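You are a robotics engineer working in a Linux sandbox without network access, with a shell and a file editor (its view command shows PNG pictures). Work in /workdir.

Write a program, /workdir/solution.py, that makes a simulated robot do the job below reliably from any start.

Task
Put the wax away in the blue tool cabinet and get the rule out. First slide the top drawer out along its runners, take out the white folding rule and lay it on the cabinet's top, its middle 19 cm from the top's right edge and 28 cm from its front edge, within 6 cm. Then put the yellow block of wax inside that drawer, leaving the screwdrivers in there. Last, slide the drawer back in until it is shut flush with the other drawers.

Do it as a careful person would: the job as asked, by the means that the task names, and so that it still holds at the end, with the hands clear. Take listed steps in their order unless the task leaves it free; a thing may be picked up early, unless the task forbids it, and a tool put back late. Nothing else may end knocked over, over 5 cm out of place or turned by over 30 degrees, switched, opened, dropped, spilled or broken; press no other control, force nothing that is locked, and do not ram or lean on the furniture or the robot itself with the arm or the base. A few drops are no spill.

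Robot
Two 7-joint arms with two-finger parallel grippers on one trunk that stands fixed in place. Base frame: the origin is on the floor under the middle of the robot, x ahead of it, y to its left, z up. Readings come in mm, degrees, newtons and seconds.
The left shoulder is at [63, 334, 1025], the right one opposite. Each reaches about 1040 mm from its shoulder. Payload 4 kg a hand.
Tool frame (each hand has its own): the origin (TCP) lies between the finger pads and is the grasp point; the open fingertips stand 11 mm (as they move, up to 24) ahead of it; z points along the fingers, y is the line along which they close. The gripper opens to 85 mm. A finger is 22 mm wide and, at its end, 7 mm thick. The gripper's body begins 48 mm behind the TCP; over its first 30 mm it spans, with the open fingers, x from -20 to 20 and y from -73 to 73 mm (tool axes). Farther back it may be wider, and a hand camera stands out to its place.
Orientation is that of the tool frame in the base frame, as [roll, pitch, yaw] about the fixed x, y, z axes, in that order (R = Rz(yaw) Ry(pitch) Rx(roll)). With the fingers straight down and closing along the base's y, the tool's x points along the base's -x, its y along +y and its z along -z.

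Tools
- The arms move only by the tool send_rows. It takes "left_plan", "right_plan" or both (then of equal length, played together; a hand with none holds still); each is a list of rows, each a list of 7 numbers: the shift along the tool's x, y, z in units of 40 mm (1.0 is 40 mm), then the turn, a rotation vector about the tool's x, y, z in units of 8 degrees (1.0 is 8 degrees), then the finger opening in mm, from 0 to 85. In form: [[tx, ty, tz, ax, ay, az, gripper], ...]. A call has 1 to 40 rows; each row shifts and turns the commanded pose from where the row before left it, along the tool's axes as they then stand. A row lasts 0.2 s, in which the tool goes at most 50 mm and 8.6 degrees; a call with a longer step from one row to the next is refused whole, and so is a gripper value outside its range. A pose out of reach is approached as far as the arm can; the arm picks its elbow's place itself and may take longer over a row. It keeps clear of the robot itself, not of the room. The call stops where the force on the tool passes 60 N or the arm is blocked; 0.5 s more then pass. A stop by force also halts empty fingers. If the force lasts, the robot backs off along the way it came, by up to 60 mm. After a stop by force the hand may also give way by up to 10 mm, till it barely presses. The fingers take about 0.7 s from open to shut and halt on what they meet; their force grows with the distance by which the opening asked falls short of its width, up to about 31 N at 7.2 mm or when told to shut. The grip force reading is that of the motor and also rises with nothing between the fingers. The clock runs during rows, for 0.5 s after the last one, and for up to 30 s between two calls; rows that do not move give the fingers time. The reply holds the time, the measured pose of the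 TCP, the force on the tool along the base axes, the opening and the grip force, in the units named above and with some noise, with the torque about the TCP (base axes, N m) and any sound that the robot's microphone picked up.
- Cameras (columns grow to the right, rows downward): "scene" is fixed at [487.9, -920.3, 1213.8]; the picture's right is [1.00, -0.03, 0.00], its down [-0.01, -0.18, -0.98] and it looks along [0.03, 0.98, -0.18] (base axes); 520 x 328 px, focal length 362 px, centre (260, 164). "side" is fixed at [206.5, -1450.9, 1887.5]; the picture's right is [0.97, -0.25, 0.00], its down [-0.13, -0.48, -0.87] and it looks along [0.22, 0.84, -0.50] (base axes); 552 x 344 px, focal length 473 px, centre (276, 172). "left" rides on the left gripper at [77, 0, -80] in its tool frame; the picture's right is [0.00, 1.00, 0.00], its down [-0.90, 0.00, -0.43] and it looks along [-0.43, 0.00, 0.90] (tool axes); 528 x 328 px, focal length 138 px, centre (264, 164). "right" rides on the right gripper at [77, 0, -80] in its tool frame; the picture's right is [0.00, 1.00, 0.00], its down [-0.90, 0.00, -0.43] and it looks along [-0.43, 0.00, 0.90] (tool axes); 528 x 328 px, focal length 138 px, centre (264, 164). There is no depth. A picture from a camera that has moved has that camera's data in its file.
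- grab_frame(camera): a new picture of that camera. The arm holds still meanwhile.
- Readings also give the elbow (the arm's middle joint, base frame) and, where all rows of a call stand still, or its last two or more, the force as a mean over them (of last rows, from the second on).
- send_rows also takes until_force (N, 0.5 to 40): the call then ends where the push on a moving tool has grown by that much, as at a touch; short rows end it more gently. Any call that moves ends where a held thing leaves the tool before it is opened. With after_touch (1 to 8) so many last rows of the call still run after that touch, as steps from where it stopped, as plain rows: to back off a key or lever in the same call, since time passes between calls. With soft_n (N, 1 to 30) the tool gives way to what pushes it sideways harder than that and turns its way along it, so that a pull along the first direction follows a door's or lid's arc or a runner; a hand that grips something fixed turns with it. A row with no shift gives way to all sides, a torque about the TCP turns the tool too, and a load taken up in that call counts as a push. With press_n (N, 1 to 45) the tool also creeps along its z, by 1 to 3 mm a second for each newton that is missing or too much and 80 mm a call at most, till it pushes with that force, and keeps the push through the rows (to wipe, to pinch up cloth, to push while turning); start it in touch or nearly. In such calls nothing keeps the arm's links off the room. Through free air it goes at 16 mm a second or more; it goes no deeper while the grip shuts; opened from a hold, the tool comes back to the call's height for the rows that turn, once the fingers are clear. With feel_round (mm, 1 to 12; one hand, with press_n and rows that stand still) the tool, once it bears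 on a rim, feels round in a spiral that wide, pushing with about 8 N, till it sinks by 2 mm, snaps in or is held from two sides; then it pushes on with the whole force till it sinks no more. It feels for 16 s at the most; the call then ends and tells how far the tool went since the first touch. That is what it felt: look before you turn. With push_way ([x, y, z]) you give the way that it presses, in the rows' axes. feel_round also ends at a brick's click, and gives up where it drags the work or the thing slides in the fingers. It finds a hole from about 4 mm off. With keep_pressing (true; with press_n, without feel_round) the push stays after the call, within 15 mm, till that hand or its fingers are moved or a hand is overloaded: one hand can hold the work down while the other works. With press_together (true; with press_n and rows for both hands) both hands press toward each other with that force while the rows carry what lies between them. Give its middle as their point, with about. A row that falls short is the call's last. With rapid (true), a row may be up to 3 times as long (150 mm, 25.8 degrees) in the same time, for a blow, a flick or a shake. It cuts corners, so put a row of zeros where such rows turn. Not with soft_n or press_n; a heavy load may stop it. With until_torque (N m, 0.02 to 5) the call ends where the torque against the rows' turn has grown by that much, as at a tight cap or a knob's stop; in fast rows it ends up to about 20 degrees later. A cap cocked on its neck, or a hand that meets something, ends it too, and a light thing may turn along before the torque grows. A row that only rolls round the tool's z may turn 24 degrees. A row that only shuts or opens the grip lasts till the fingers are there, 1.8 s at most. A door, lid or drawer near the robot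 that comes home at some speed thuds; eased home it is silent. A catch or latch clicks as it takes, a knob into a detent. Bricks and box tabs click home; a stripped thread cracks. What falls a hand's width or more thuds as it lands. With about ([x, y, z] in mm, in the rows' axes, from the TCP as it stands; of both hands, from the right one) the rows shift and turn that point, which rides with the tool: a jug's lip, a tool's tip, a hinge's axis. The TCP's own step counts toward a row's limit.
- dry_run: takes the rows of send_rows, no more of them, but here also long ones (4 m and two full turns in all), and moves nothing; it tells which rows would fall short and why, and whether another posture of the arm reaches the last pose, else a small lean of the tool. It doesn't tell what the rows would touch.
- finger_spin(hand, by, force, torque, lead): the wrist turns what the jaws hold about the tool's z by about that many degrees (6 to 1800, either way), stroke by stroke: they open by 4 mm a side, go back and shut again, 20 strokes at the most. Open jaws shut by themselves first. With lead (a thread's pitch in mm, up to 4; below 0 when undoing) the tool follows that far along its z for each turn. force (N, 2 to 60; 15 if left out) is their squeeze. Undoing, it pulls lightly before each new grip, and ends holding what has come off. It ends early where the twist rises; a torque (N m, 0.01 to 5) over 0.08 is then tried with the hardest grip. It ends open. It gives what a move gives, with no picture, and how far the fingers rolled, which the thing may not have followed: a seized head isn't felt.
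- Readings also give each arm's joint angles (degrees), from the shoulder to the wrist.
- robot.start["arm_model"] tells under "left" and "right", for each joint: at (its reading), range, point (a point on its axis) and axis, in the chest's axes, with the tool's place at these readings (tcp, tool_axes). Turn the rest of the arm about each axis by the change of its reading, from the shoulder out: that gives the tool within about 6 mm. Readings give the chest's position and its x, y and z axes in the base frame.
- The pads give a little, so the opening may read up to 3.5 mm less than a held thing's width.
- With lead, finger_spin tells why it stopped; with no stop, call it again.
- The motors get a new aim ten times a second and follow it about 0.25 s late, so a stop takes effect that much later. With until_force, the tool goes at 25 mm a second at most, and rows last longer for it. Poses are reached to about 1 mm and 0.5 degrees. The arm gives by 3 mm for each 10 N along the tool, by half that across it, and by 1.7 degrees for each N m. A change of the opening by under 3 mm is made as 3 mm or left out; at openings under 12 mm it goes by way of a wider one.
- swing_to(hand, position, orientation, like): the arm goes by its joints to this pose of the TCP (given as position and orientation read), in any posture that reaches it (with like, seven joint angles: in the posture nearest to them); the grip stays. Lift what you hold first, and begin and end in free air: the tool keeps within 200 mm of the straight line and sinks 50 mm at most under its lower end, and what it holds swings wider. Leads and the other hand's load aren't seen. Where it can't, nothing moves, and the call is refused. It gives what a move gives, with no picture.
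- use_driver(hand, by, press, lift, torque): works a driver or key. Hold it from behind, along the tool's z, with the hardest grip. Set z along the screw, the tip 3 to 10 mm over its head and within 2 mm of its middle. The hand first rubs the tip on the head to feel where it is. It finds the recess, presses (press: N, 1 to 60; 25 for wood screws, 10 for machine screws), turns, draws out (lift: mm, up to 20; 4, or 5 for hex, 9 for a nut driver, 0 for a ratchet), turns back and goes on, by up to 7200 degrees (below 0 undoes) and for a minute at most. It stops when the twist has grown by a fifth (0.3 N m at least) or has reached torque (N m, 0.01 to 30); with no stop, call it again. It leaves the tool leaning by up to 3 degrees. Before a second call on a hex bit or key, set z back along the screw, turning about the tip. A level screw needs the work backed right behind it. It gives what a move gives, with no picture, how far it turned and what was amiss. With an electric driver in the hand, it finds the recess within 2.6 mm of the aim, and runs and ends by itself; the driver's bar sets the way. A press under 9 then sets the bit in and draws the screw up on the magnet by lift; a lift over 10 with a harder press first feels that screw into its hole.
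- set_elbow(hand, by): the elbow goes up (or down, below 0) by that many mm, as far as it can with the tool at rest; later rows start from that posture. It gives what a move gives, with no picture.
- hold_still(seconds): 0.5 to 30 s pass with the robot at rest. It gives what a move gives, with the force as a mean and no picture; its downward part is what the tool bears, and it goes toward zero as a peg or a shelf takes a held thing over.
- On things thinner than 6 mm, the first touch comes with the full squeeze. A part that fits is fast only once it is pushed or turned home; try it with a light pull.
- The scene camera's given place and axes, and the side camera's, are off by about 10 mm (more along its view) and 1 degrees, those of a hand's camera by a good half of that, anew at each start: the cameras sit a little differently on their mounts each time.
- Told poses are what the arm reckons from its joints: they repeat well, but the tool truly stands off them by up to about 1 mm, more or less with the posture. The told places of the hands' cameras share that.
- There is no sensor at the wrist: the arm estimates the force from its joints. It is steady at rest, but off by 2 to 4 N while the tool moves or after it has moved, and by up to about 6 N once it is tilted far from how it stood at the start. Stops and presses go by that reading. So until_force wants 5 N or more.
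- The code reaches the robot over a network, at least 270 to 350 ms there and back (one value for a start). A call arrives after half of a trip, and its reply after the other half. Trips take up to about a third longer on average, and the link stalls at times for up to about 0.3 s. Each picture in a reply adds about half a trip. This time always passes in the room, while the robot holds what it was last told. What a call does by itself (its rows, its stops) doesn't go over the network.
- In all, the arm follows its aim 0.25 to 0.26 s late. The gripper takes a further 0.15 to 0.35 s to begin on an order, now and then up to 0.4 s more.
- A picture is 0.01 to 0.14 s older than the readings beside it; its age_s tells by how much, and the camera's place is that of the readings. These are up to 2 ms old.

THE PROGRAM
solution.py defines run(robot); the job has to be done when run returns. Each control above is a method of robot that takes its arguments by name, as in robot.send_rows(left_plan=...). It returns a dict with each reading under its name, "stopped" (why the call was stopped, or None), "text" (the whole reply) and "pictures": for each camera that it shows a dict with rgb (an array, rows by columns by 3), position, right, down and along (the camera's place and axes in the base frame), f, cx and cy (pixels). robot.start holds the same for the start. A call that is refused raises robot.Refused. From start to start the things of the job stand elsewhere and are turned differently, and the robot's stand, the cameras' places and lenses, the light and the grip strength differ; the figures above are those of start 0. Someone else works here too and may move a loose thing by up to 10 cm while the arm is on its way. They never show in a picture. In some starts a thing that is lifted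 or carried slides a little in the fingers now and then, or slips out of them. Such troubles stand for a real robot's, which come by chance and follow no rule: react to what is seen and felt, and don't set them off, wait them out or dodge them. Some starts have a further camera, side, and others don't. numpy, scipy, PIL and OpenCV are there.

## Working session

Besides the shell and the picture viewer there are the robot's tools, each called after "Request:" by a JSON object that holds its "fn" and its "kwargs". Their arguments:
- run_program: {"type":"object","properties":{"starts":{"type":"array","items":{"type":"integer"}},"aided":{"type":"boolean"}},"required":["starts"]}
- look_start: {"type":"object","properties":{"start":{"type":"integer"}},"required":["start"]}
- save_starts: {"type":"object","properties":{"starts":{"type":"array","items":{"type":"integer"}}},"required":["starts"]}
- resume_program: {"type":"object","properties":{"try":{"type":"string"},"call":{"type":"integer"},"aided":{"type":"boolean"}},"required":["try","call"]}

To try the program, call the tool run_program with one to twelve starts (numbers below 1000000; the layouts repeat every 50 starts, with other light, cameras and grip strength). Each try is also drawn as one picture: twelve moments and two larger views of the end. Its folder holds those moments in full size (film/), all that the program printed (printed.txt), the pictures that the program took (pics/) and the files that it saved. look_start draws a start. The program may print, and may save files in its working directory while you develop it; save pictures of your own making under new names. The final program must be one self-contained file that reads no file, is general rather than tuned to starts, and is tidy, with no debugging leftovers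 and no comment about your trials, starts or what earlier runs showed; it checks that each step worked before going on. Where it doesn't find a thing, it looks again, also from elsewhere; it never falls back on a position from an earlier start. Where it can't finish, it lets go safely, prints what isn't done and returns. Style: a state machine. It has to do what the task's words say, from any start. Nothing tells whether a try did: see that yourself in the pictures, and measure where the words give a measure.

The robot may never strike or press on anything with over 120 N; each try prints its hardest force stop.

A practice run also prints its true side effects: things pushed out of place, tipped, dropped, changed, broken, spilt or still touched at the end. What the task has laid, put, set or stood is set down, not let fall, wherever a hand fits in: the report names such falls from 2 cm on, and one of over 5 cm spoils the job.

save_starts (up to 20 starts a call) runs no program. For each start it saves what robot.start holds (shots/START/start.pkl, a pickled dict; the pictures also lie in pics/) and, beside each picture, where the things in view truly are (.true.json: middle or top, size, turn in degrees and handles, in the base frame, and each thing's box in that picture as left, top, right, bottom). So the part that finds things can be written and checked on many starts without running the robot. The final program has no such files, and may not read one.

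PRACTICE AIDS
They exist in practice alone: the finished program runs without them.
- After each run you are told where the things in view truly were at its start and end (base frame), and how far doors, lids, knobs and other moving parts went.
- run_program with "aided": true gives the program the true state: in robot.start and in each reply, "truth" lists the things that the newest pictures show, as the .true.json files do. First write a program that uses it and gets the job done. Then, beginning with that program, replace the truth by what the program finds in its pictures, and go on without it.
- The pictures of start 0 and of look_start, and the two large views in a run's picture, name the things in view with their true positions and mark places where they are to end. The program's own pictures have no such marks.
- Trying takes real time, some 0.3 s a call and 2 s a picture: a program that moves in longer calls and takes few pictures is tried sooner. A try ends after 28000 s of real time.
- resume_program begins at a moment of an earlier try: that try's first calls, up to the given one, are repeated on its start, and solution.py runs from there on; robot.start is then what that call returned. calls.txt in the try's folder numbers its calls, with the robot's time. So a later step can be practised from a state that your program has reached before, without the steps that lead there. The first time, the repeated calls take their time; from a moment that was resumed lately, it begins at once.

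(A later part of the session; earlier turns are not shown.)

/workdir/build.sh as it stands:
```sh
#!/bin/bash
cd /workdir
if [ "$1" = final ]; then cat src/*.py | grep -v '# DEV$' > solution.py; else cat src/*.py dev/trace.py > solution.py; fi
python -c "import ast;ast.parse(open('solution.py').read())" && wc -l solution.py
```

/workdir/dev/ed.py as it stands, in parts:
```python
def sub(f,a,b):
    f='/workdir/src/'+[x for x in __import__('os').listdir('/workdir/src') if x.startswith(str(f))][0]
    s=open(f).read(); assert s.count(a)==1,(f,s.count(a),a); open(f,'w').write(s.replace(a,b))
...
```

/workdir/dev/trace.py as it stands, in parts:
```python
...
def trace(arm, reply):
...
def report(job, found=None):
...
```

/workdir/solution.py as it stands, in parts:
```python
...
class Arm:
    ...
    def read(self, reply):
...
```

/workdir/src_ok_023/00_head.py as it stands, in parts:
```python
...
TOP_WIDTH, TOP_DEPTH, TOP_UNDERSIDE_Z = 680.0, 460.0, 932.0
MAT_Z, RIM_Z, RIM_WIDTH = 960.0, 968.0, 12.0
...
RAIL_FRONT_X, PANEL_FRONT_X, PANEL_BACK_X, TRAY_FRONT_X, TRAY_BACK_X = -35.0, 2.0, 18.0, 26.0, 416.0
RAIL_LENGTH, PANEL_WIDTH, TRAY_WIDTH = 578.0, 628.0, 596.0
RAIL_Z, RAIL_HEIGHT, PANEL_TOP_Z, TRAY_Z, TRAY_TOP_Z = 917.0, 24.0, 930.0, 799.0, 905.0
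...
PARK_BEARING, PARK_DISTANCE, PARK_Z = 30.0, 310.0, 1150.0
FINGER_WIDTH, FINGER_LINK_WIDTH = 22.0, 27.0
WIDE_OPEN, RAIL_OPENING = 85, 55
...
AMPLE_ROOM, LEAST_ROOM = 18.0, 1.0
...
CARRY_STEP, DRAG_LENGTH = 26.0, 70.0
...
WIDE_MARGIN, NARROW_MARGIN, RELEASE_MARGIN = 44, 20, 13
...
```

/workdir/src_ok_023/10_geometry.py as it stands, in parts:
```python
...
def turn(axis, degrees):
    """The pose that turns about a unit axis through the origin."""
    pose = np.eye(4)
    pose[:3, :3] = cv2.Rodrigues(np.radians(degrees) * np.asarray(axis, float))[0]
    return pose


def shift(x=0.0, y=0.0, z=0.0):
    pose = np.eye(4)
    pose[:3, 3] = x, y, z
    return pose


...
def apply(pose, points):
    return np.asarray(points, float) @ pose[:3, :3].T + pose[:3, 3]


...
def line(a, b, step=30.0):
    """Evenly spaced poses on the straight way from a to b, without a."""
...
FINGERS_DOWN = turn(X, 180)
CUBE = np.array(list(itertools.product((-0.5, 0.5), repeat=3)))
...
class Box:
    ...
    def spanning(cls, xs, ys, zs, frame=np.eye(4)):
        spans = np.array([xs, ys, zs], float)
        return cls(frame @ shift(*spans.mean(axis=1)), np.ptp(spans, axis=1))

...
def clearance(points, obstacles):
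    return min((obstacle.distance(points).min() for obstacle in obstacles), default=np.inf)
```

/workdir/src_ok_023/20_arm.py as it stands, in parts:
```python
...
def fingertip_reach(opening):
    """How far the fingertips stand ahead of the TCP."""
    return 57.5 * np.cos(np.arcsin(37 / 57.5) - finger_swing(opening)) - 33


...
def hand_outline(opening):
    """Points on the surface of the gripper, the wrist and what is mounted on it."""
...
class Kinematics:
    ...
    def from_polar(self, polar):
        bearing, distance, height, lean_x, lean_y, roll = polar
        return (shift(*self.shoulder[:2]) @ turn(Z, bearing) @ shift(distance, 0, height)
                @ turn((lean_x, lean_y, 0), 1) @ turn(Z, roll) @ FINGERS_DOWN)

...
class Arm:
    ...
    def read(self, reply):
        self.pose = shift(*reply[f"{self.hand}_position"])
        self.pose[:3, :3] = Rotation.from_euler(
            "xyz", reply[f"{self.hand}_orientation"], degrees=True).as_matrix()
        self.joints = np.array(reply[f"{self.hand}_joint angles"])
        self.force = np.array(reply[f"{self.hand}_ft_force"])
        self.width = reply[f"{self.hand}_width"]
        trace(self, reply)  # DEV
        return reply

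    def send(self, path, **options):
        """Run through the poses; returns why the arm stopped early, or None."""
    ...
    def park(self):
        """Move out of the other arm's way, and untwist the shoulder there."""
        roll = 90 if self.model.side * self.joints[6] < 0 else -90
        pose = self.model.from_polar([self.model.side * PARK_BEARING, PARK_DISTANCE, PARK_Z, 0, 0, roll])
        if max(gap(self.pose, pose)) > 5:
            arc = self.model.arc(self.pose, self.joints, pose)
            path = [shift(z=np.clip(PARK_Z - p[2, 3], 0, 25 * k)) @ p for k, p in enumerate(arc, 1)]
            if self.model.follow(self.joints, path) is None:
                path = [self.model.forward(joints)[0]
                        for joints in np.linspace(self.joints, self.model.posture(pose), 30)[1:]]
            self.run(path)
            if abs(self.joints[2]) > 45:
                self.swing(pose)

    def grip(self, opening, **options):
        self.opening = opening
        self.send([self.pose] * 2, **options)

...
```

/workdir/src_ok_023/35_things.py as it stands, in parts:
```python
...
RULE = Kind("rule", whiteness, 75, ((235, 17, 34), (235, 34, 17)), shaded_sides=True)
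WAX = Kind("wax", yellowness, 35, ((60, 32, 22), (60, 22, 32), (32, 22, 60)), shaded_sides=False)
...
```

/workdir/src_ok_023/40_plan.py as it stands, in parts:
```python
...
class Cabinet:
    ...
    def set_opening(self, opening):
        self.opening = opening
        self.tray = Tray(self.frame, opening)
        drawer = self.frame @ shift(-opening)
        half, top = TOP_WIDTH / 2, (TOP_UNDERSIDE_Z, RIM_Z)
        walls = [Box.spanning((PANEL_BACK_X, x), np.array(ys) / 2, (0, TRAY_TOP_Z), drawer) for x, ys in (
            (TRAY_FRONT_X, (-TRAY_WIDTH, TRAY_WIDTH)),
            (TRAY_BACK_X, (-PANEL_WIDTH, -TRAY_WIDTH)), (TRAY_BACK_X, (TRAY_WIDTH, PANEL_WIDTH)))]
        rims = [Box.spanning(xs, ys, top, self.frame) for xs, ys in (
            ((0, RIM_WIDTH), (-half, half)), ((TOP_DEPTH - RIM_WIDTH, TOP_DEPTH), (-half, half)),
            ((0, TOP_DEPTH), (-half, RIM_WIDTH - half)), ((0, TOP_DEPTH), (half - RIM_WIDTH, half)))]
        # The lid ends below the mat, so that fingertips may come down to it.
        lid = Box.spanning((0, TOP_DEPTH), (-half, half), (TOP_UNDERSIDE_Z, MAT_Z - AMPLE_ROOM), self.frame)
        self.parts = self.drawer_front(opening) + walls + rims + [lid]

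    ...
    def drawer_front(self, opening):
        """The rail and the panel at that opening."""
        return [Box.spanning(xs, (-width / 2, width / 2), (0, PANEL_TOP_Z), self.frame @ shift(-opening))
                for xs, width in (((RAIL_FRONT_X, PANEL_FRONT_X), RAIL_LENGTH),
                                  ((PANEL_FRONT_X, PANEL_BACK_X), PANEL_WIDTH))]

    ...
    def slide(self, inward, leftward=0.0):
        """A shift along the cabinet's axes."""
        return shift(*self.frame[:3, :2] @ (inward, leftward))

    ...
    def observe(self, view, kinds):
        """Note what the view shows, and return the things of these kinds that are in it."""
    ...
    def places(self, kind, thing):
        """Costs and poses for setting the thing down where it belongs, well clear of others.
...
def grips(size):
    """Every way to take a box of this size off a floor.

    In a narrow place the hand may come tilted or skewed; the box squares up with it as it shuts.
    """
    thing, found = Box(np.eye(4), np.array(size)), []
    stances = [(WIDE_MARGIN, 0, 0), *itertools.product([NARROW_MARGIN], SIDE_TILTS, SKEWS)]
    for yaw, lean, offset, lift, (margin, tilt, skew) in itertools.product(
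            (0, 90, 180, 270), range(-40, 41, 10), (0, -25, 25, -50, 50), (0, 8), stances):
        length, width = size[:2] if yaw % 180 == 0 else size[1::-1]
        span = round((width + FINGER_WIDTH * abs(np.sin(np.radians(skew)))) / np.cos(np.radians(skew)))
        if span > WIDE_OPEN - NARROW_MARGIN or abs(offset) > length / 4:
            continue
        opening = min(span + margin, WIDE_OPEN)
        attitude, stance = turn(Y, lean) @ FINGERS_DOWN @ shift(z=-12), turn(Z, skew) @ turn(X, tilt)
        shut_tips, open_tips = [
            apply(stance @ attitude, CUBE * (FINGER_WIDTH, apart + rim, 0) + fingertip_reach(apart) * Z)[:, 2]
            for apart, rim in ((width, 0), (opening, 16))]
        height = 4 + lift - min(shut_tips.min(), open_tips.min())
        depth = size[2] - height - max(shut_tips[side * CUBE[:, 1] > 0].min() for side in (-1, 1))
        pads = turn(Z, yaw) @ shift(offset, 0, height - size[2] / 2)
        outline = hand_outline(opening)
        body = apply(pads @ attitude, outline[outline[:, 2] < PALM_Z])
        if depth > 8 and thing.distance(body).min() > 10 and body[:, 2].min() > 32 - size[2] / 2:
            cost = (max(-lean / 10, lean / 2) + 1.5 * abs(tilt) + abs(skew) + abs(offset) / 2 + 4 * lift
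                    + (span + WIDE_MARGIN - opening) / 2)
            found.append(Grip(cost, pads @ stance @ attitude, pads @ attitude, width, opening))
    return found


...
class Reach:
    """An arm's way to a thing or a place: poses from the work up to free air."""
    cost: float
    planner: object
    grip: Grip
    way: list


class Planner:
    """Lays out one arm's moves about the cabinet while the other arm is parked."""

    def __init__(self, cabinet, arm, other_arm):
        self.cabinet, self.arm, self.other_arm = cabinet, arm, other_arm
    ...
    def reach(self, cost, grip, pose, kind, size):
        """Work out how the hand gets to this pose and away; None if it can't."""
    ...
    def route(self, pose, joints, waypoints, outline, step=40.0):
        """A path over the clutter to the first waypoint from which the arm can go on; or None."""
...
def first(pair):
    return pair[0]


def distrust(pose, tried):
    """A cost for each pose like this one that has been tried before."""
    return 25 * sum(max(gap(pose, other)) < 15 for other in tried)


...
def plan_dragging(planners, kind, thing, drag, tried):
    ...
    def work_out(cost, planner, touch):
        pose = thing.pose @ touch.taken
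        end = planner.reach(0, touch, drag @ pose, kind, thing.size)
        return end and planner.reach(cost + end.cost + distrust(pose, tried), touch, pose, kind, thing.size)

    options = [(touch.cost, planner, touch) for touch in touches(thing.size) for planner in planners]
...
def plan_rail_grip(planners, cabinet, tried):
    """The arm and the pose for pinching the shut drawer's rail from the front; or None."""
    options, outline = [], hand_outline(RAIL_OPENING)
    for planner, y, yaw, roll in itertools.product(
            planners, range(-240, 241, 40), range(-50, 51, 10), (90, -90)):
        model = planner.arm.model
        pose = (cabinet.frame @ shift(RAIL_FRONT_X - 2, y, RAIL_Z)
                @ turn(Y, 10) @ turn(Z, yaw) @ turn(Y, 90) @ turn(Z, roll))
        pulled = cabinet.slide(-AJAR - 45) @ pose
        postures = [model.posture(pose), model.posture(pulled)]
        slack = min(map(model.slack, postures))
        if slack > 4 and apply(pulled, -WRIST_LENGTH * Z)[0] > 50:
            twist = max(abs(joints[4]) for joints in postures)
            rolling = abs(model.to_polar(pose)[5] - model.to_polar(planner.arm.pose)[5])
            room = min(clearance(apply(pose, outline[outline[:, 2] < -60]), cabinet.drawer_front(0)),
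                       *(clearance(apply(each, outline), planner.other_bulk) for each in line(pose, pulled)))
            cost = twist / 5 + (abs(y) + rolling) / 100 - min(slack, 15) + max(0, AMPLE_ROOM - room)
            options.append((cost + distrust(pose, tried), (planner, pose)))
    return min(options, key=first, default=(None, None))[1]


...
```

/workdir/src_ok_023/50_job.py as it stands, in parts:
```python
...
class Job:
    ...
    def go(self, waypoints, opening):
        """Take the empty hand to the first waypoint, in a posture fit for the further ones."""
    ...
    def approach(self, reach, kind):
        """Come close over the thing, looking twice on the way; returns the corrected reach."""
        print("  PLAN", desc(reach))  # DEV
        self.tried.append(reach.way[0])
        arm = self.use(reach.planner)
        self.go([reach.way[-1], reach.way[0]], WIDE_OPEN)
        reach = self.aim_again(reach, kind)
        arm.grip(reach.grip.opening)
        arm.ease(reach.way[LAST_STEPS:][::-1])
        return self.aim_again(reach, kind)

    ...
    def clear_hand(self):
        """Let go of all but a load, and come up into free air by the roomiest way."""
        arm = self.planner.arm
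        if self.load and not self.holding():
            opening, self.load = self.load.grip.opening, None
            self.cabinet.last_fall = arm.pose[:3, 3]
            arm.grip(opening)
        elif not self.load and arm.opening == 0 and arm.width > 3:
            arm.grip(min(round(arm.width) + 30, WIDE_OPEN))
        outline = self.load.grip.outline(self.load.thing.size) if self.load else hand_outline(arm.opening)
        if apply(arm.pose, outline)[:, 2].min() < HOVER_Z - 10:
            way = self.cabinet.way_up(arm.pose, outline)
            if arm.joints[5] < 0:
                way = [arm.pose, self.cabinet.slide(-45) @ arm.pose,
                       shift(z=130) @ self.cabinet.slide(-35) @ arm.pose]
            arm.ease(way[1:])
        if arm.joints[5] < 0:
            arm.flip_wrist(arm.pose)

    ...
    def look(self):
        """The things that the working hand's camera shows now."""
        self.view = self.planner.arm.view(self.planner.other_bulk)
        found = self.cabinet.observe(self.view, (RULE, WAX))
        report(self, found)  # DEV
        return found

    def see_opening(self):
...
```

```bash
cd /workdir && grep -n '# DEV$' src/*.py; cat dev/trace.py; python - <<'E'
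import ast,re,collections
s=open('solution.py').read()
t=ast.parse(s)
names=collections.Counter(re.findall(r'[A-Za-z_]\w*',s))
for n in ast.walk(t):
    if isinstance(n,(ast.FunctionDef,ast.ClassDef)) and names[n.name]<2: print('unused def',n.name)
    if isinstance(n,ast.Name) and isinstance(n.ctx,ast.Store) and names[n.id]<2: print('unused name',n.id,n.lineno)
    if isinstance(n,ast.Attribute) and isinstance(n.ctx,ast.Store) and names[n.attr]<2: print('unused attr',n.attr,n.lineno)
for f in ast.walk(t):
    if isinstance(f,ast.FunctionDef):
        st={n.id for n in ast.walk(f) if isinstance(n,ast.Name) and isinstance(n.ctx,ast.Store)}|{a.arg for a in f.args.args}
        ld={n.id for n in ast.walk(f) if isinstance(n,ast.Name) and isinstance(n.ctx,ast.Load)}
        u=st-ld-{'_','self','cls'}
        if u: print(f.name,u)
print(collections.Counter(len(l)//5*5 for l in s.split('\n') if len(l)>100))
for i,l in enumerate(s.split('\n'),1):
    if len(l)>108: print(i,len(l))
E
```

```text
src/20_arm.py:196:        trace(self, reply)  # DEV
src/20_arm.py:295:        keep(reply, self.hand, pose=self.pose, width=self.width, mount=self.mount)  # DEV
src/30_vision.py:89:    print("  spot score", best[0])  # DEV
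src/30_vision.py:149:    print("  rim fit", guess, len(sides), np.median(np.abs(misses(guess, traces))))  # DEV
src/50_job.py:49:            print("STATE", state.name)  # DEV
src/50_job.py:91:        report(self)  # DEV
src/50_job.py:210:        print("  PLAN", desc(reach))  # DEV
src/50_job.py:245:        print("  SHUT", cabinet.local(home[:3, 3])[0] - cabinet.local(arm.pose[:3, 3])[0])  # DEV
src/50_job.py:307:        print("  PLAN", desc(reach))  # DEV
src/50_job.py:326:        print("  PULLED", opening, cabinet.opening)  # DEV
src/50_job.py:376:        report(self, found)  # DEV
src/50_job.py:381:        print("  OPENING", opening, self.cabinet.opening)  # DEV
src/50_job.py:415:    print(" " * 3000)  # DEV


import pickle, sys
np.set_printoptions(suppress=True, linewidth=200, precision=1)
TRUTH = {}
def trace(arm, reply):
    h = arm.hand
    for t in reply.get('truth', []): TRUTH[t['name']] = t
    f = sys._getframe(2); names = []
    while f and len(names) < 5:
        names.append(f.f_code.co_name); f = f.f_back
    extra = [l[:200] for l in reply['text'].split('\n') if not l.startswith(('left_', 'right_', 'chest', 'time', 'left joints', 'right joints', 'stops so far'))]
    r = lambda k: ','.join(str(round(x)) for x in reply[h + k])
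    print('   ', reply['time_s'], h[0], '<'.join([n for n in names if n not in ('send', 'run')][:2]), r('_position'), 'o', r('_orientation'), 'F', r('_ft_force'), 'w', reply[h + '_width'], 'q', r('_joint angles'), *extra)
SHOTS = [0]
def keep(reply, tag, **more):
    SHOTS[0] += 1
    for t in reply.get('truth', []): TRUTH[t['name']] = t
    f = sys._getframe(1)
    while f and type(f.f_locals.get('self')).__name__ != 'Job': f = f.f_back
    cab = f.f_locals['self'].cabinet if f else None
    if cab: more.update(frame=cab.frame, opening=cab.opening)
    pickle.dump(dict(reply, TRUTH=TRUTH, **more), open(f'shot_{SHOTS[0]:02d}_{tag}.pkl', 'wb'))
def desc(r):
    if r is None: return 'NONE'
    p = r.planner.arm.model.to_polar(r.way[0]); c = r.planner.cabinet
    return f"{r.planner.arm.hand[0]} c{r.cost:.0f}/g{r.grip.cost:.0f} o{r.grip.opening} r{p[1]:.0f} l({p[3]:.0f},{p[4]:.0f}) roll{p[5]:.0f} aside{c.local(r.way[-1][:3,3])[0]-c.local(r.way[0][:3,3])[0]:.0f}"
def report(job, found=None):
    cab = job.cabinet
    if found is None:
        t = TRUTH.get('tool cabinet top')
        print('  FRAME', apply(cab.frame, (230, 0, 0))[:2], round(heading(cab.frame[:3, 0]), 2), 'true', t and (t['top'], t['yaw'] + 90))
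        found = cab.things
    txt = f'  SEEN #{SHOTS[0]}'
    for k, t in found.items():
        txt += f" {k.name} {cab.local(t.middle).round()} yaw {heading(t.pose[:3,0]) % 180:.0f} m{t.match:.2f} {'' if tuple(t.size) == k.sizes[0] else t.size}"
        tt = TRUTH.get('folding rule' if k is RULE else 'beeswax block')
        if tt: txt += f" err {(t.middle - tt['centre']).round()} {(heading(t.pose[:3,0]) - tt['yaw'] + 90) % 180 - 90:.0f}"
    print(txt, 'clutter', cab.mat.taken.sum(), cab.tray.taken.sum())
unused def survey
unused def crack_drawer
unused def draw_out
unused def take_stock
unused def pick_up
unused def drag_free
unused def set_down
unused def shut_drawer
unused def recover
unused def withdraw
unused attr force 350
stands_out {'view'}
Counter({100: 26, 105: 12, 110: 3})
1000 110
1181 109
1520 110
1585 112
```

```bash
cd /workdir && cat dev/ed.py && awk 'length>104{print FILENAME":"FNR": "$0}' src/*.py | grep -v 'DEV$'; grep -n '\bfirst\b' src/*.py
```

```text
def sub(f,a,b):
    f='/workdir/src/'+[x for x in __import__('os').listdir('/workdir/src') if x.startswith(str(f))][0]
    s=open(f).read(); assert s.count(a)==1,(f,s.count(a),a); open(f,'w').write(s.replace(a,b))
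def between(f,a,b,new):
    f='/workdir/src/'+[x for x in __import__('os').listdir('/workdir/src') if x.startswith(str(f))][0]
    s=open(f).read(); i=s.index(a); j=s.index(b,i) if b else len(s); open(f,'w').write(s[:i]+new+s[j:])
src/20_arm.py:277:         pose = self.model.from_polar([self.model.side * PARK_BEARING, PARK_DISTANCE, PARK_Z, 0, 0, roll])
src/40_plan.py:21:         walls = [Box.spanning((PANEL_BACK_X, x), np.array(ys) / 2, (0, TRAY_TOP_Z), drawer) for x, ys in (
src/40_plan.py:28:         lid = Box.spanning((0, TOP_DEPTH), (-half, half), (TOP_UNDERSIDE_Z, MAT_Z - AMPLE_ROOM), self.frame)
src/40_plan.py:37:         return [Box.spanning(xs, (-width / 2, width / 2), (0, PANEL_TOP_Z), self.frame @ shift(-opening))
src/40_plan.py:134:             places.append((cost + roll_costs[roll] + max(0, 130 - room) / 6 + 3 * max(0, 30 - room), pose))
src/40_plan.py:174:             apply(stance @ attitude, CUBE * (FINGER_WIDTH, apart + rim, 0) + fingertip_reach(apart) * Z)[:, 2]
src/40_plan.py:281:             path = self.route(pose, joints, [reach.way[-1], reach.way[0]], grip.outline(size), CARRY_STEP)
src/40_plan.py:334:         return end and planner.reach(cost + end.cost + distrust(pose, tried), touch, pose, kind, thing.size)
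src/40_plan.py:355:                        *(clearance(apply(each, outline), planner.other_bulk) for each in line(pose, pulled)))
src/50_job.py:118:         attitudes = [shift((RAIL_FRONT_X + PANEL_BACK_X) / 2, 0, RAIL_Z + 3) @ turn(Z, yaw) @ FINGERS_DOWN
src/50_job.py:132:         require(abs(arm.width - (PANEL_BACK_X - RAIL_FRONT_X)) < 10, "the fingers have missed the drawer")
src/50_job.py:219:         dip = RELEASE_MARGIN / 2 * abs(place[2, 1])  # The lower finger of a tilted hand sinks as it opens.
src/50_job.py:323:             arm.send(line(arm.pose, cabinet.slide(cabinet.opening - opening) @ arm.pose, 1.5), until_force=12)
src/50_job.py:348:         outline = self.load.grip.outline(self.load.thing.size) if self.load else hand_outline(arm.opening)
src/50_job.py:391:             stations = [((front / 2 - 30, -70, 1100), 0), ((front, -150, 1050), 110), ((front, 90, 1050), -110)]
src/20_arm.py:158:        first, last = self.to_polar(pose), self.to_polar(goal)
src/20_arm.py:159:        first[5] += 360 * round((-self.side * joints[6] - first[5]) / 360)
src/20_arm.py:160:        knots = [self.from_polar(polar) for polar in np.linspace(first, last, 9)]
src/20_arm.py:163:        return [self.from_polar(polar) for polar in np.linspace(first, last, count + 1)[1:]]
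src/20_arm.py:205:        for first in range(0, len(rows), 40):
src/20_arm.py:206:            plan = {f"{self.hand}_plan": rows[first:first + 40]}
src/30_vision.py:6:    """Points at one height; the first index runs along x, the second along y."""
src/35_things.py:165:    fits = [optimize.least_squares(misses, (x, y, first), loss="soft_l1", max_nfev=30)
src/35_things.py:166:            for first in ([yaw] if max(sides) > 2 * min(sides) else [yaw, yaw + 60, yaw + 120])]
src/40_plan.py:251:        """A path over the clutter to the first waypoint from which the arm can go on; or None."""
src/40_plan.py:262:        return next((path for _, path in sorted(paths, key=first)
src/40_plan.py:287:def first(pair):
src/40_plan.py:297:    """Work the options out in the order of their first cost, and yield them by their full cost."""
src/40_plan.py:299:    for option in sorted(options, key=first):
src/40_plan.py:358:    return min(options, key=first, default=(None, None))[1]
src/40_plan.py:376:    return min(options, key=first, default=(None, None))[1]
src/50_job.py:139:        """See where the rule and the wax are, and choose the first that isn't in its place."""
src/50_job.py:289:        """Take the empty hand to the first waypoint, in a posture fit for the further ones."""
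```

```bash
cd /workdir && python - <<'E'
exec(open('dev/ed.py').read())
sub(20,'''        self.force = np.array(reply[f"{self.hand}_ft_force"])\n''','')
sub(20,'''        roll = 90 if self.model.side * self.joints[6] < 0 else -90
        pose = self.model.from_polar([self.model.side * PARK_BEARING, PARK_DISTANCE, PARK_Z, 0, 0, roll])
''','''        side = self.model.side
        roll = 90 if side * self.joints[6] < 0 else -90
        pose = self.model.from_polar([side * PARK_BEARING, PARK_DISTANCE, PARK_Z, 0, 0, roll])
''')
sub(40,'''        walls = [Box.spanning((PANEL_BACK_X, x), np.array(ys) / 2, (0, TRAY_TOP_Z), drawer) for x, ys in (
            (TRAY_FRONT_X, (-TRAY_WIDTH, TRAY_WIDTH)),
            (TRAY_BACK_X, (-PANEL_WIDTH, -TRAY_WIDTH)), (TRAY_BACK_X, (TRAY_WIDTH, PANEL_WIDTH)))]
''','''        inner, outer = TRAY_WIDTH / 2, PANEL_WIDTH / 2
        walls = [Box.spanning((PANEL_BACK_X, x), ys, (0, TRAY_TOP_Z), drawer) for x, ys in (
            (TRAY_FRONT_X, (-inner, inner)),
            (TRAY_BACK_X, (-outer, -inner)), (TRAY_BACK_X, (inner, outer)))]
''')
sub(40,'''        lid = Box.spanning((0, TOP_DEPTH), (-half, half), (TOP_UNDERSIDE_Z, MAT_Z - AMPLE_ROOM), self.frame)
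''','''        lid = Box.spanning((0, TOP_DEPTH), (-half, half), (top[0], MAT_Z - AMPLE_ROOM), self.frame)
''')
sub(40,'''        return [Box.spanning(xs, (-width / 2, width / 2), (0, PANEL_TOP_Z), self.frame @ shift(-opening))
''','''        drawer = self.frame @ shift(-opening)
        return [Box.spanning(xs, (-width / 2, width / 2), (0, PANEL_TOP_Z), drawer)
''')
sub(40,'''            places.append((cost + roll_costs[roll] + max(0, 130 - room) / 6 + 3 * max(0, 30 - room), pose))
''','''            crowding = max(0, 130 - room) / 6 + 3 * max(0, 30 - room)
            places.append((cost + roll_costs[roll] + crowding, pose))
''')
sub(40,'''        shut_tips, open_tips = [
            apply(stance @ attitude, CUBE * (FINGER_WIDTH, apart + rim, 0) + fingertip_reach(apart) * Z)[:, 2]
            for apart, rim in ((width, 0), (opening, 16))]
''','''        tips = [CUBE * (FINGER_WIDTH, apart + rim, 0) + fingertip_reach(apart) * Z
                for apart, rim in ((width, 0), (opening, 16))]
        shut_tips, open_tips = apply(stance @ attitude, tips)[..., 2]
''')
sub(40,'''            path = self.route(pose, joints, [reach.way[-1], reach.way[0]], grip.outline(size), CARRY_STEP)
            if path:
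''','''            if path := self.route(pose, joints, reach.ends, grip.outline(size), CARRY_STEP):
''')
sub(40,'''    grip: Grip
    way: list

''','''    grip: Grip
    way: list

    @property
    def ends(self):
        return [self.way[-1], self.way[0]]

''')
sub(50,'self.go([reach.way[-1], reach.way[0]], WIDE_OPEN)','self.go(reach.ends, WIDE_OPEN)')
sub(40,'''        end = planner.reach(0, touch, drag @ pose, kind, thing.size)
        return end and planner.reach(cost + end.cost + distrust(pose, tried), touch, pose, kind, thing.size)
''','''        end = planner.reach(cost + distrust(pose, tried), touch, drag @ pose, kind, thing.size)
        return end and planner.reach(end.cost, touch, pose, kind, thing.size)
''')
sub(40,'''            room = min(clearance(apply(pose, outline[outline[:, 2] < -60]), cabinet.drawer_front(0)),
                       *(clearance(apply(each, outline), planner.other_bulk) for each in line(pose, pulled)))
''','''            swept = np.vstack([apply(each, outline) for each in line(pose, pulled)])
            room = min(clearance(apply(pose, outline[outline[:, 2] < -60]), cabinet.drawer_front(0)),
                       clearance(swept, planner.other_bulk))
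''')
s=open('src/40_plan.py').read().replace('key=first','key=cost_of').replace('def first(pair):\n    return pair[0]','def cost_of(option):\n    return option[0]')
open('src/40_plan.py','w').write(s)
sub(50,'''        attitudes = [shift((RAIL_FRONT_X + PANEL_BACK_X) / 2, 0, RAIL_Z + 3) @ turn(Z, yaw) @ FINGERS_DOWN
                     for yaw in (90, -90)]
''','''        thickness = PANEL_BACK_X - RAIL_FRONT_X
        attitudes = [shift(RAIL_FRONT_X + thickness / 2, 0, RAIL_Z + 3) @ turn(Z, yaw) @ FINGERS_DOWN
                     for yaw in (90, -90)]
''')
sub(50,'abs(arm.width - (PANEL_BACK_X - RAIL_FRONT_X)) < 10','abs(arm.width - thickness) < 10')
sub(50,'''        dip = RELEASE_MARGIN / 2 * abs(place[2, 1])  # The lower finger of a tilted hand sinks as it opens.
''','''        # The lower finger of a tilted hand sinks as it opens.
        dip = RELEASE_MARGIN / 2 * abs(place[2, 1])
''')
sub(50,'''            arm.send(line(arm.pose, cabinet.slide(cabinet.opening - opening) @ arm.pose, 1.5), until_force=12)
''','''            end = cabinet.slide(cabinet.opening - opening) @ arm.pose
            arm.send(line(arm.pose, end, 1.5), until_force=12)
''')
sub(50,'''        outline = self.load.grip.outline(self.load.thing.size) if self.load else hand_outline(arm.opening)
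''','''        load = self.load
        outline = load.grip.outline(load.thing.size) if load else hand_outline(arm.opening)
''')
sub(50,'''            stations = [((front / 2 - 30, -70, 1100), 0), ((front, -150, 1050), 110), ((front, 90, 1050), -110)]
''','''            stations = [((front / 2 - 30, -70, 1100), 0),
                        ((front, -150, 1050), 110), ((front, 90, 1050), -110)]
''')
sub(50,'''        found = self.cabinet.observe(self.view, (RULE, WAX))
        report(self, found)  # DEV
        return found
''','''        return self.cabinet.observe(self.view, (RULE, WAX))
''')
open('dev/trace.py','a').write('''
_look = Job.look
def _traced_look(self):
    found = _look(self); report(self, found); return found
Job.look = _traced_look
''')
E
./build.sh && cat dev/bad.py dev/slips.py
```

```text
1675 solution.py
import sys,re,glob
for f in sorted(sum([glob.glob(f'/workdir/runs/{a}*/printed.txt') for a in sys.argv[1:]],[])):
  for l in open(f):
    for m in re.finditer(r'(rule|wax) \[.*?\] yaw \d+ m([\d.]+) (\[.*?\])? err \[(.*?)\] (-?\d+)',l):
        e=[float(x) for x in m.group(4).split()]
        if max(map(abs,e))>8 or abs(int(m.group(5)))>8 or float(m.group(2))<.78: print(f.split('/')[-2],l[:11],m.group(0))
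import sys,re,glob,numpy as np
for f in sorted(sum([glob.glob(f'/workdir/runs/{a}*/printed.txt') for a in sys.argv[1:]],[])):
  L=open(f).read().split('\n'); w=0
  for i,l in enumerate(L):
    if 'FRAME' in l:
        m=re.match(r'\s*FRAME \[\s*(\S+)\s+(\S+?)\s*\] (\S+)',l); cx,cy,a=map(float,m.groups()); a=np.radians(a)
    if l.startswith('    ') and 'grip<pick_up' in l: w=l.split(' w ')[1].split()[0]; t0=float(l.split()[0])
    if l.startswith('    ') and 'held thing left' in l:
        p=np.array(l.split()[3].split(','),float); d=p[:2]-(cx,cy); k='rule' if float(w)<20 else 'wax|rule'
        nxt=next((m.group(0) for x in L[i:] if 'SEEN' in x for m in [re.search(('rule' if float(w)<20 else 'wax')+r' \[.*?\] yaw \d+ m[\d.]+ (\[.*?\])?',x)] if m),'')
        print(f.split('/')[-2],w,round(float(l.split()[0])-t0,1),l.split()[2],round(d@(np.cos(a),np.sin(a))+230),round(d@(-np.sin(a),np.cos(a))),p[2],'->',re.sub(r'\s+',' ',nxt))
```

Request:
{"fn": "run_program", "kwargs": {"starts": [500,501,502,503,504,505,506,507,508,509,510,527], "aided": true}}

```text
start 500: the program ran to its end; ended at 281 s after 89 calls; force stops 0; side effects: none; picture: runs/024_start500/film.png
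truly, at the start (base frame, mm): top tool cabinet drawer middle [609.0, 100.0, 841.0], slid to 0.0 (shut 0.0, open 375.0); tool cabinet top top [718.0, 100.0, 960.0], turned -90.0 degrees; beeswax block middle [561.0, 125.0, 971.0], turned 82.0 degrees; safety goggles middle [699.0, 315.0, 997.0], turned -75.0 degrees
truly, at the end (base frame, mm): top tool cabinet drawer middle [609.0, 100.0, 841.0], slid to -0.0 (shut 0.0, open 375.0); folding rule middle [769.0, -51.0, 977.0], turned 150.0 degrees; tool cabinet top top [718.0, 100.0, 960.0], turned -90.0 degrees; beeswax block middle [661.0, -1.0, 810.0], turned 60.0 degrees; safety goggles middle [699.0, 315.0, 997.0], turned -75.0 degrees
truly, parts that move: top tool cabinet drawer slides from 0 (shut) to 375 (open) mm: 0 at the start, 0 to 317.5 on the way, -0 at the end; second tool cabinet drawer slides from 0 (shut) to 375 (open) mm: 0 at the start, 0 to 0 on the way, 0 at the end; third tool cabinet drawer slides from 0 (shut) to 375 (open) mm: 0 at the start, 0 to 0 on the way, 0 at the end

start 501: the program ran to its end; ended at 275 s after 82 calls; force stops 0; side effects: none; picture: runs/024_start501/film.png
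truly, at the start (base frame, mm): top tool cabinet drawer middle [609.0, 100.0, 841.0], slid to 0.0 (shut 0.0, open 375.0); tool cabinet top top [718.0, 100.0, 960.0], turned -90.0 degrees; beeswax block middle [524.0, 28.0, 971.0], turned -63.0 degrees; safety goggles middle [597.0, 200.0, 997.0], turned -75.0 degrees
truly, at the end (base frame, mm): top tool cabinet drawer middle [609.0, 100.0, 841.0], slid to -0.0 (shut 0.0, open 375.0); folding rule middle [769.0, -48.0, 977.0], turned 61.0 degrees; tool cabinet top top [718.0, 100.0, 960.0], turned -90.0 degrees; beeswax block middle [656.0, -1.0, 810.0], turned -75.0 degrees; safety goggles middle [597.0, 200.0, 997.0], turned -75.0 degrees
truly, parts that move: top tool cabinet drawer slides from 0 (shut) to 375 (open) mm: 0 at the start, 0 to 312.7 on the way, -0 at the end; second tool cabinet drawer slides from 0 (shut) to 375 (open) mm: 0 at the start, 0 to 0 on the way, 0 at the end; third tool cabinet drawer slides from 0 (shut) to 375 (open) mm: 0 at the start, 0 to 0 on the way, 0 at the end

start 502: the program ran to its end; ended at 273 s after 84 calls; force stops 0; side effects: none; picture: runs/024_start502/film.png
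truly, at the start (base frame, mm): top tool cabinet drawer middle [609.0, 150.0, 841.0], slid to 0.0 (shut 0.0, open 375.0); tool cabinet top top [718.0, 150.0, 960.0], turned -90.0 degrees; beeswax block middle [718.0, 168.0, 971.0], turned -82.0 degrees
truly, at the end (base frame, mm): top tool cabinet drawer middle [609.0, 150.0, 841.0], slid to -0.0 (shut 0.0, open 375.0); folding rule middle [773.0, 0.0, 977.0], turned -150.0 degrees; tool cabinet top top [718.0, 150.0, 960.0], turned -90.0 degrees; beeswax block middle [660.0, 47.0, 810.0], turned -120.0 degrees; safety goggles middle [699.0, 351.0, 997.0], turned -75.0 degrees
truly, parts that move: top tool cabinet drawer slides from 0 (shut) to 375 (open) mm: 0 at the start, 0 to 315.2 on the way, -0 at the end; second tool cabinet drawer slides from 0 (shut) to 375 (open) mm: 0 at the start, 0 to 0 on the way, 0 at the end; third tool cabinet drawer slides from 0 (shut) to 375 (open) mm: 0 at the start, 0 to 0 on the way, 0 at the end

start 503: the program ran to its end; ended at 341 s after 100 calls; force stops 0; side effects: none; picture: runs/024_start503/film.png
truly, at the start (base frame, mm): top tool cabinet drawer middle [609.0, 200.0, 841.0], slid to 0.0 (shut 0.0, open 375.0); tool cabinet top top [718.0, 200.0, 960.0], turned -90.0 degrees; beeswax block middle [581.0, 24.0, 971.0], turned -76.0 degrees; safety goggles middle [663.0, 300.0, 997.0], turned -75.0 degrees
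truly, at the end (base frame, mm): top tool cabinet drawer middle [609.0, 200.0, 841.0], slid to -0.0 (shut 0.0, open 375.0); folding rule middle [772.0, 52.0, 968.0], turned 57.0 degrees; tool cabinet top top [718.0, 200.0, 960.0], turned -90.0 degrees; beeswax block middle [658.0, 98.0, 810.0], turned -90.0 degrees; safety goggles middle [663.0, 300.0, 997.0], turned -75.0 degrees
truly, parts that move: top tool cabinet drawer slides from 0 (shut) to 375 (open) mm: 0 at the start, 0 to 313.8 on the way, -0 at the end; second tool cabinet drawer slides from 0 (shut) to 375 (open) mm: 0 at the start, 0 to 0 on the way, 0 at the end; third tool cabinet drawer slides from 0 (shut) to 375 (open) mm: 0 at the start, 0 to 0 on the way, 0 at the end

start 504: the program ran to its end; ended at 366 s after 92 calls; force stops 0; side effects: none; picture: runs/024_start504/film.png
truly, at the start (base frame, mm): top tool cabinet drawer middle [537.0, -324.0, 841.0], slid to 0.0 (shut 0.0, open 375.0); tool cabinet top top [614.0, -402.0, 960.0], turned -135.0 degrees; beeswax block middle [497.0, -313.0, 971.0], turned 124.0 degrees; safety goggles middle [761.0, -228.0, 997.0], turned -120.0 degrees
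truly, at the end (base frame, mm): top tool cabinet drawer middle [537.0, -324.0, 841.0], slid to -0.0 (shut 0.0, open 375.0); folding rule middle [540.0, -547.0, 977.0], turned -120.0 degrees; tool cabinet top top [614.0, -402.0, 960.0], turned -135.0 degrees; beeswax block middle [519.0, -322.0, 810.0], turned 75.0 degrees
truly, parts that move: top tool cabinet drawer slides from 0 (shut) to 375 (open) mm: 0 at the start, 0 to 162.8 on the way, -0 at the end; second tool cabinet drawer slides from 0 (shut) to 375 (open) mm: 0 at the start, 0 to 0 on the way, 0 at the end; third tool cabinet drawer slides from 0 (shut) to 375 (open) mm: 0 at the start, 0 to 0 on the way, 0 at the end

start 505: the program ran to its end; ended at 293 s after 88 calls; force stops 0; side effects: none; picture: runs/024_start505/film.png
truly, at the start (base frame, mm): top tool cabinet drawer middle [609.0, 200.0, 841.0], slid to 0.0 (shut 0.0, open 375.0); tool cabinet top top [718.0, 200.0, 960.0], turned -90.0 degrees; beeswax block middle [555.0, 153.0, 971.0], turned -134.0 degrees
truly, at the end (base frame, mm): top tool cabinet drawer middle [609.0, 200.0, 841.0], slid to -0.0 (shut 0.0, open 375.0); folding rule middle [767.0, 49.0, 977.0], turned -60.0 degrees; tool cabinet top top [718.0, 200.0, 960.0], turned -90.0 degrees; beeswax block middle [659.0, 99.0, 810.0], turned -150.0 degrees; safety goggles middle [699.0, 355.0, 997.0], turned -75.0 degrees
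truly, parts that move: top tool cabinet drawer slides from 0 (shut) to 375 (open) mm: 0 at the start, 0 to 315.9 on the way, -0 at the end; second tool cabinet drawer slides from 0 (shut) to 375 (open) mm: 0 at the start, 0 to 0 on the way, 0 at the end; third tool cabinet drawer slides from 0 (shut) to 375 (open) mm: 0 at the start, 0 to 0 on the way, 0 at the end

start 506: the program ran to its end; ended at 268 s after 83 calls; force stops 0; side effects: none; picture: runs/024_start506/film.png
truly, at the start (base frame, mm): top tool cabinet drawer middle [609.0, 100.0, 841.0], slid to 0.0 (shut 0.0, open 375.0); tool cabinet top top [718.0, 100.0, 960.0], turned -90.0 degrees; beeswax block middle [596.0, -116.0, 971.0], turned -129.0 degrees; safety goggles middle [699.0, 231.0, 997.0], turned -75.0 degrees
truly, at the end (base frame, mm): top tool cabinet drawer middle [609.0, 100.0, 841.0], slid to -0.0 (shut 0.0, open 375.0); folding rule middle [769.0, -51.0, 977.0], turned -165.0 degrees; tool cabinet top top [718.0, 100.0, 960.0], turned -90.0 degrees; beeswax block middle [660.0, -1.0, 810.0], turned -105.0 degrees
truly, parts that move: top tool cabinet drawer slides from 0 (shut) to 375 (open) mm: 0 at the start, 0 to 316.4 on the way, -0 at the end; second tool cabinet drawer slides from 0 (shut) to 375 (open) mm: 0 at the start, 0 to 0 on the way, 0 at the end; third tool cabinet drawer slides from 0 (shut) to 375 (open) mm: 0 at the start, 0 to 0 on the way, 0 at the end

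start 507: the program ran to its end; ended at 300 s after 92 calls; force stops 0; side effects: none; picture: runs/024_start507/film.png
truly, at the start (base frame, mm): top tool cabinet drawer middle [659.0, 100.0, 841.0], slid to 0.0 (shut 0.0, open 375.0); tool cabinet top top [768.0, 100.0, 960.0], turned -90.0 degrees; beeswax block middle [601.0, -100.0, 971.0], turned 28.0 degrees; safety goggles middle [648.0, 200.0, 997.0], turned -75.0 degrees
truly, at the end (base frame, mm): top tool cabinet drawer middle [659.0, 100.0, 841.0], slid to -0.0 (shut 0.0, open 375.0); folding rule middle [821.0, -54.0, 977.0], turned 150.0 degrees; tool cabinet top top [768.0, 100.0, 960.0], turned -90.0 degrees; beeswax block middle [709.0, -2.0, 810.0], turned 45.0 degrees; safety goggles middle [648.0, 200.0, 997.0], turned -75.0 degrees
truly, parts that move: top tool cabinet drawer slides from 0 (shut) to 375 (open) mm: 0 at the start, 0 to 315.5 on the way, -0 at the end; second tool cabinet drawer slides from 0 (shut) to 375 (open) mm: 0 at the start, 0 to 0 on the way, 0 at the end; third tool cabinet drawer slides from 0 (shut) to 375 (open) mm: 0 at the start, 0 to 0 on the way, 0 at the end

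start 508: the program ran to its end; ended at 302 s after 91 calls; force stops 0; side effects: none; picture: runs/024_start508/film.png
truly, at the start (base frame, mm): top tool cabinet drawer middle [609.0, 200.0, 841.0], slid to 0.0 (shut 0.0, open 375.0); tool cabinet top top [718.0, 200.0, 960.0], turned -90.0 degrees; beeswax block middle [588.0, -31.0, 971.0], turned 42.0 degrees; safety goggles middle [699.0, 389.0, 997.0], turned -75.0 degrees
truly, at the end (base frame, mm): top tool cabinet drawer middle [609.0, 200.0, 841.0], slid to -0.0 (shut 0.0, open 375.0); folding rule middle [745.0, 48.0, 977.0], turned -45.0 degrees; tool cabinet top top [718.0, 200.0, 960.0], turned -90.0 degrees; beeswax block middle [658.0, 100.0, 810.0], turned 75.0 degrees; safety goggles middle [699.0, 389.0, 997.0], turned -75.0 degrees
truly, parts that move: top tool cabinet drawer slides from 0 (shut) to 375 (open) mm: 0 at the start, 0 to 314.8 on the way, -0 at the end; second tool cabinet drawer slides from 0 (shut) to 375 (open) mm: 0 at the start, 0 to 0 on the way, 0 at the end; third tool cabinet drawer slides from 0 (shut) to 375 (open) mm: 0 at the start, 0 to 0 on the way, 0 at the end

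start 509: the program ran to its end; ended at 271 s after 83 calls; force stops 0; side effects: none; picture: runs/024_start509/film.png
truly, at the start (base frame, mm): top tool cabinet drawer middle [609.0, 150.0, 841.0], slid to 0.0 (shut 0.0, open 375.0); tool cabinet top top [718.0, 150.0, 960.0], turned -90.0 degrees; beeswax block middle [610.0, 93.0, 971.0], turned -2.0 degrees; safety goggles middle [699.0, 292.0, 997.0], turned -75.0 degrees
truly, at the end (base frame, mm): top tool cabinet drawer middle [609.0, 150.0, 841.0], slid to -0.0 (shut 0.0, open 375.0); folding rule middle [769.0, 1.0, 977.0], turned -135.0 degrees; tool cabinet top top [718.0, 150.0, 960.0], turned -90.0 degrees; beeswax block middle [662.0, 47.0, 810.0], turned -30.0 degrees; safety goggles middle [699.0, 292.0, 997.0], turned -75.0 degrees
truly, parts that move: top tool cabinet drawer slides from 0 (shut) to 375 (open) mm: 0 at the start, 0 to 316.8 on the way, -0 at the end; second tool cabinet drawer slides from 0 (shut) to 375 (open) mm: 0 at the start, 0 to 0 on the way, 0 at the end; third tool cabinet drawer slides from 0 (shut) to 375 (open) mm: 0 at the start, 0 to 0 on the way, 0 at the end

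start 510: the program ran to its end; ended at 292 s after 88 calls; force stops 0; side effects: none; picture: runs/024_start510/film.png
truly, at the start (base frame, mm): top tool cabinet drawer middle [609.0, 100.0, 841.0], slid to 0.0 (shut 0.0, open 375.0); tool cabinet top top [718.0, 100.0, 960.0], turned -90.0 degrees; beeswax block middle [541.0, 39.0, 971.0], turned -63.0 degrees; safety goggles middle [626.0, 200.0, 997.0], turned -75.0 degrees
truly, at the end (base frame, mm): top tool cabinet drawer middle [609.0, 100.0, 841.0], slid to -0.0 (shut 0.0, open 375.0); folding rule middle [771.0, -53.0, 977.0], turned 150.0 degrees; tool cabinet top top [718.0, 100.0, 960.0], turned -90.0 degrees; beeswax block middle [658.0, -2.0, 810.0], turned -75.0 degrees; safety goggles middle [626.0, 200.0, 997.0], turned -75.0 degrees
truly, parts that move: top tool cabinet drawer slides from 0 (shut) to 375 (open) mm: 0 at the start, 0 to 316.4 on the way, -0 at the end; second tool cabinet drawer slides from 0 (shut) to 375 (open) mm: 0 at the start, 0 to 0 on the way, 0 at the end; third tool cabinet drawer slides from 0 (shut) to 375 (open) mm: 0 at the start, 0 to 0 on the way, 0 at the end

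start 527: the program ran to its end; ended at 291 s after 87 calls; force stops 0; side effects: none; picture: runs/024_start527/film.png
truly, at the start (base frame, mm): top tool cabinet drawer middle [607.0, -324.0, 841.0], slid to 0.0 (shut 0.0, open 375.0); tool cabinet top top [684.0, -402.0, 960.0], turned -135.0 degrees; beeswax block middle [753.0, -443.0, 971.0], turned 29.0 degrees
truly, at the end (base frame, mm): top tool cabinet drawer middle [607.0, -324.0, 841.0], slid to -0.0 (shut 0.0, open 375.0); folding rule middle [616.0, -547.0, 977.0], turned 120.0 degrees; tool cabinet top top [684.0, -402.0, 960.0], turned -135.0 degrees; beeswax block middle [568.0, -434.0, 810.0], turned 120.0 degrees
truly, parts that move: top tool cabinet drawer slides from 0 (shut) to 375 (open) mm: 0 at the start, 0 to 314.6 on the way, -0 at the end; second tool cabinet drawer slides from 0 (shut) to 375 (open) mm: 0 at the start, 0 to 0 on the way, 0 at the end; third tool cabinet drawer slides from 0 (shut) to 375 (open) mm: 0 at the start, 0 to 0 on the way, 0 at the end
```

```bash
cd /workdir && python dev/bad.py 024; python dev/slips.py 024; grep -hE '^[A-Z_]+: |Not done|job is done' runs/024*/printed.txt | sort | uniq -c; rm -rf src_ok_024; cp -r src src_ok_024; ./build.sh final; grep -nE 'DEV|truth|pickle|open\(' solution.py; md5sum solution.py
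```

```text
024_start500   SEEN #13  rule [ 284. -151.  977.] yaw 150 m0.71  err [ 2. -0.  0.] 0
024_start500   SEEN #14  rule [ 284. -151.  977.] yaw 150 m0.71  err [ 2. -0.  0.] 0
024_start505   SEEN #13  rule [ 279. -147.  977.] yaw 119 m0.73  err [-1.  3.  0.] -1
024_start505   SEEN #14  rule [ 272. -142.  977.] yaw 120 m0.65  err [-8.  8.  0.] 0
024_start509   SEEN #11  wax [123. -60. 971.] yaw 179 m0.77  err [ 1. -5.  0.] 1
024_start509   SEEN #15  wax [-138. -102.  810.] yaw 153 m0.76  err [ 5. -0.  0.] 3
024_start503 16.8 6.2 ease<pick_up -172 -91 968.0 -> rule [-211. -80. 808.] yaw 86 m0.87 [235 34 17]
      1 PICK_UP: stopped in row 23 (left hand): the held thing left the tool; the commanded pose is now the measured one
      1 PICK_UP: the left arm finds no way
      1 PICK_UP: the right arm finds no way
     12 The job is done.
1619 solution.py
931:    def drag_to_the_open(self, thing):
1393:        drag = cabinet.drag_to_the_open(cabinet.things[kind])
e76d1832406054da54112d9bf1742fad  solution.py
```

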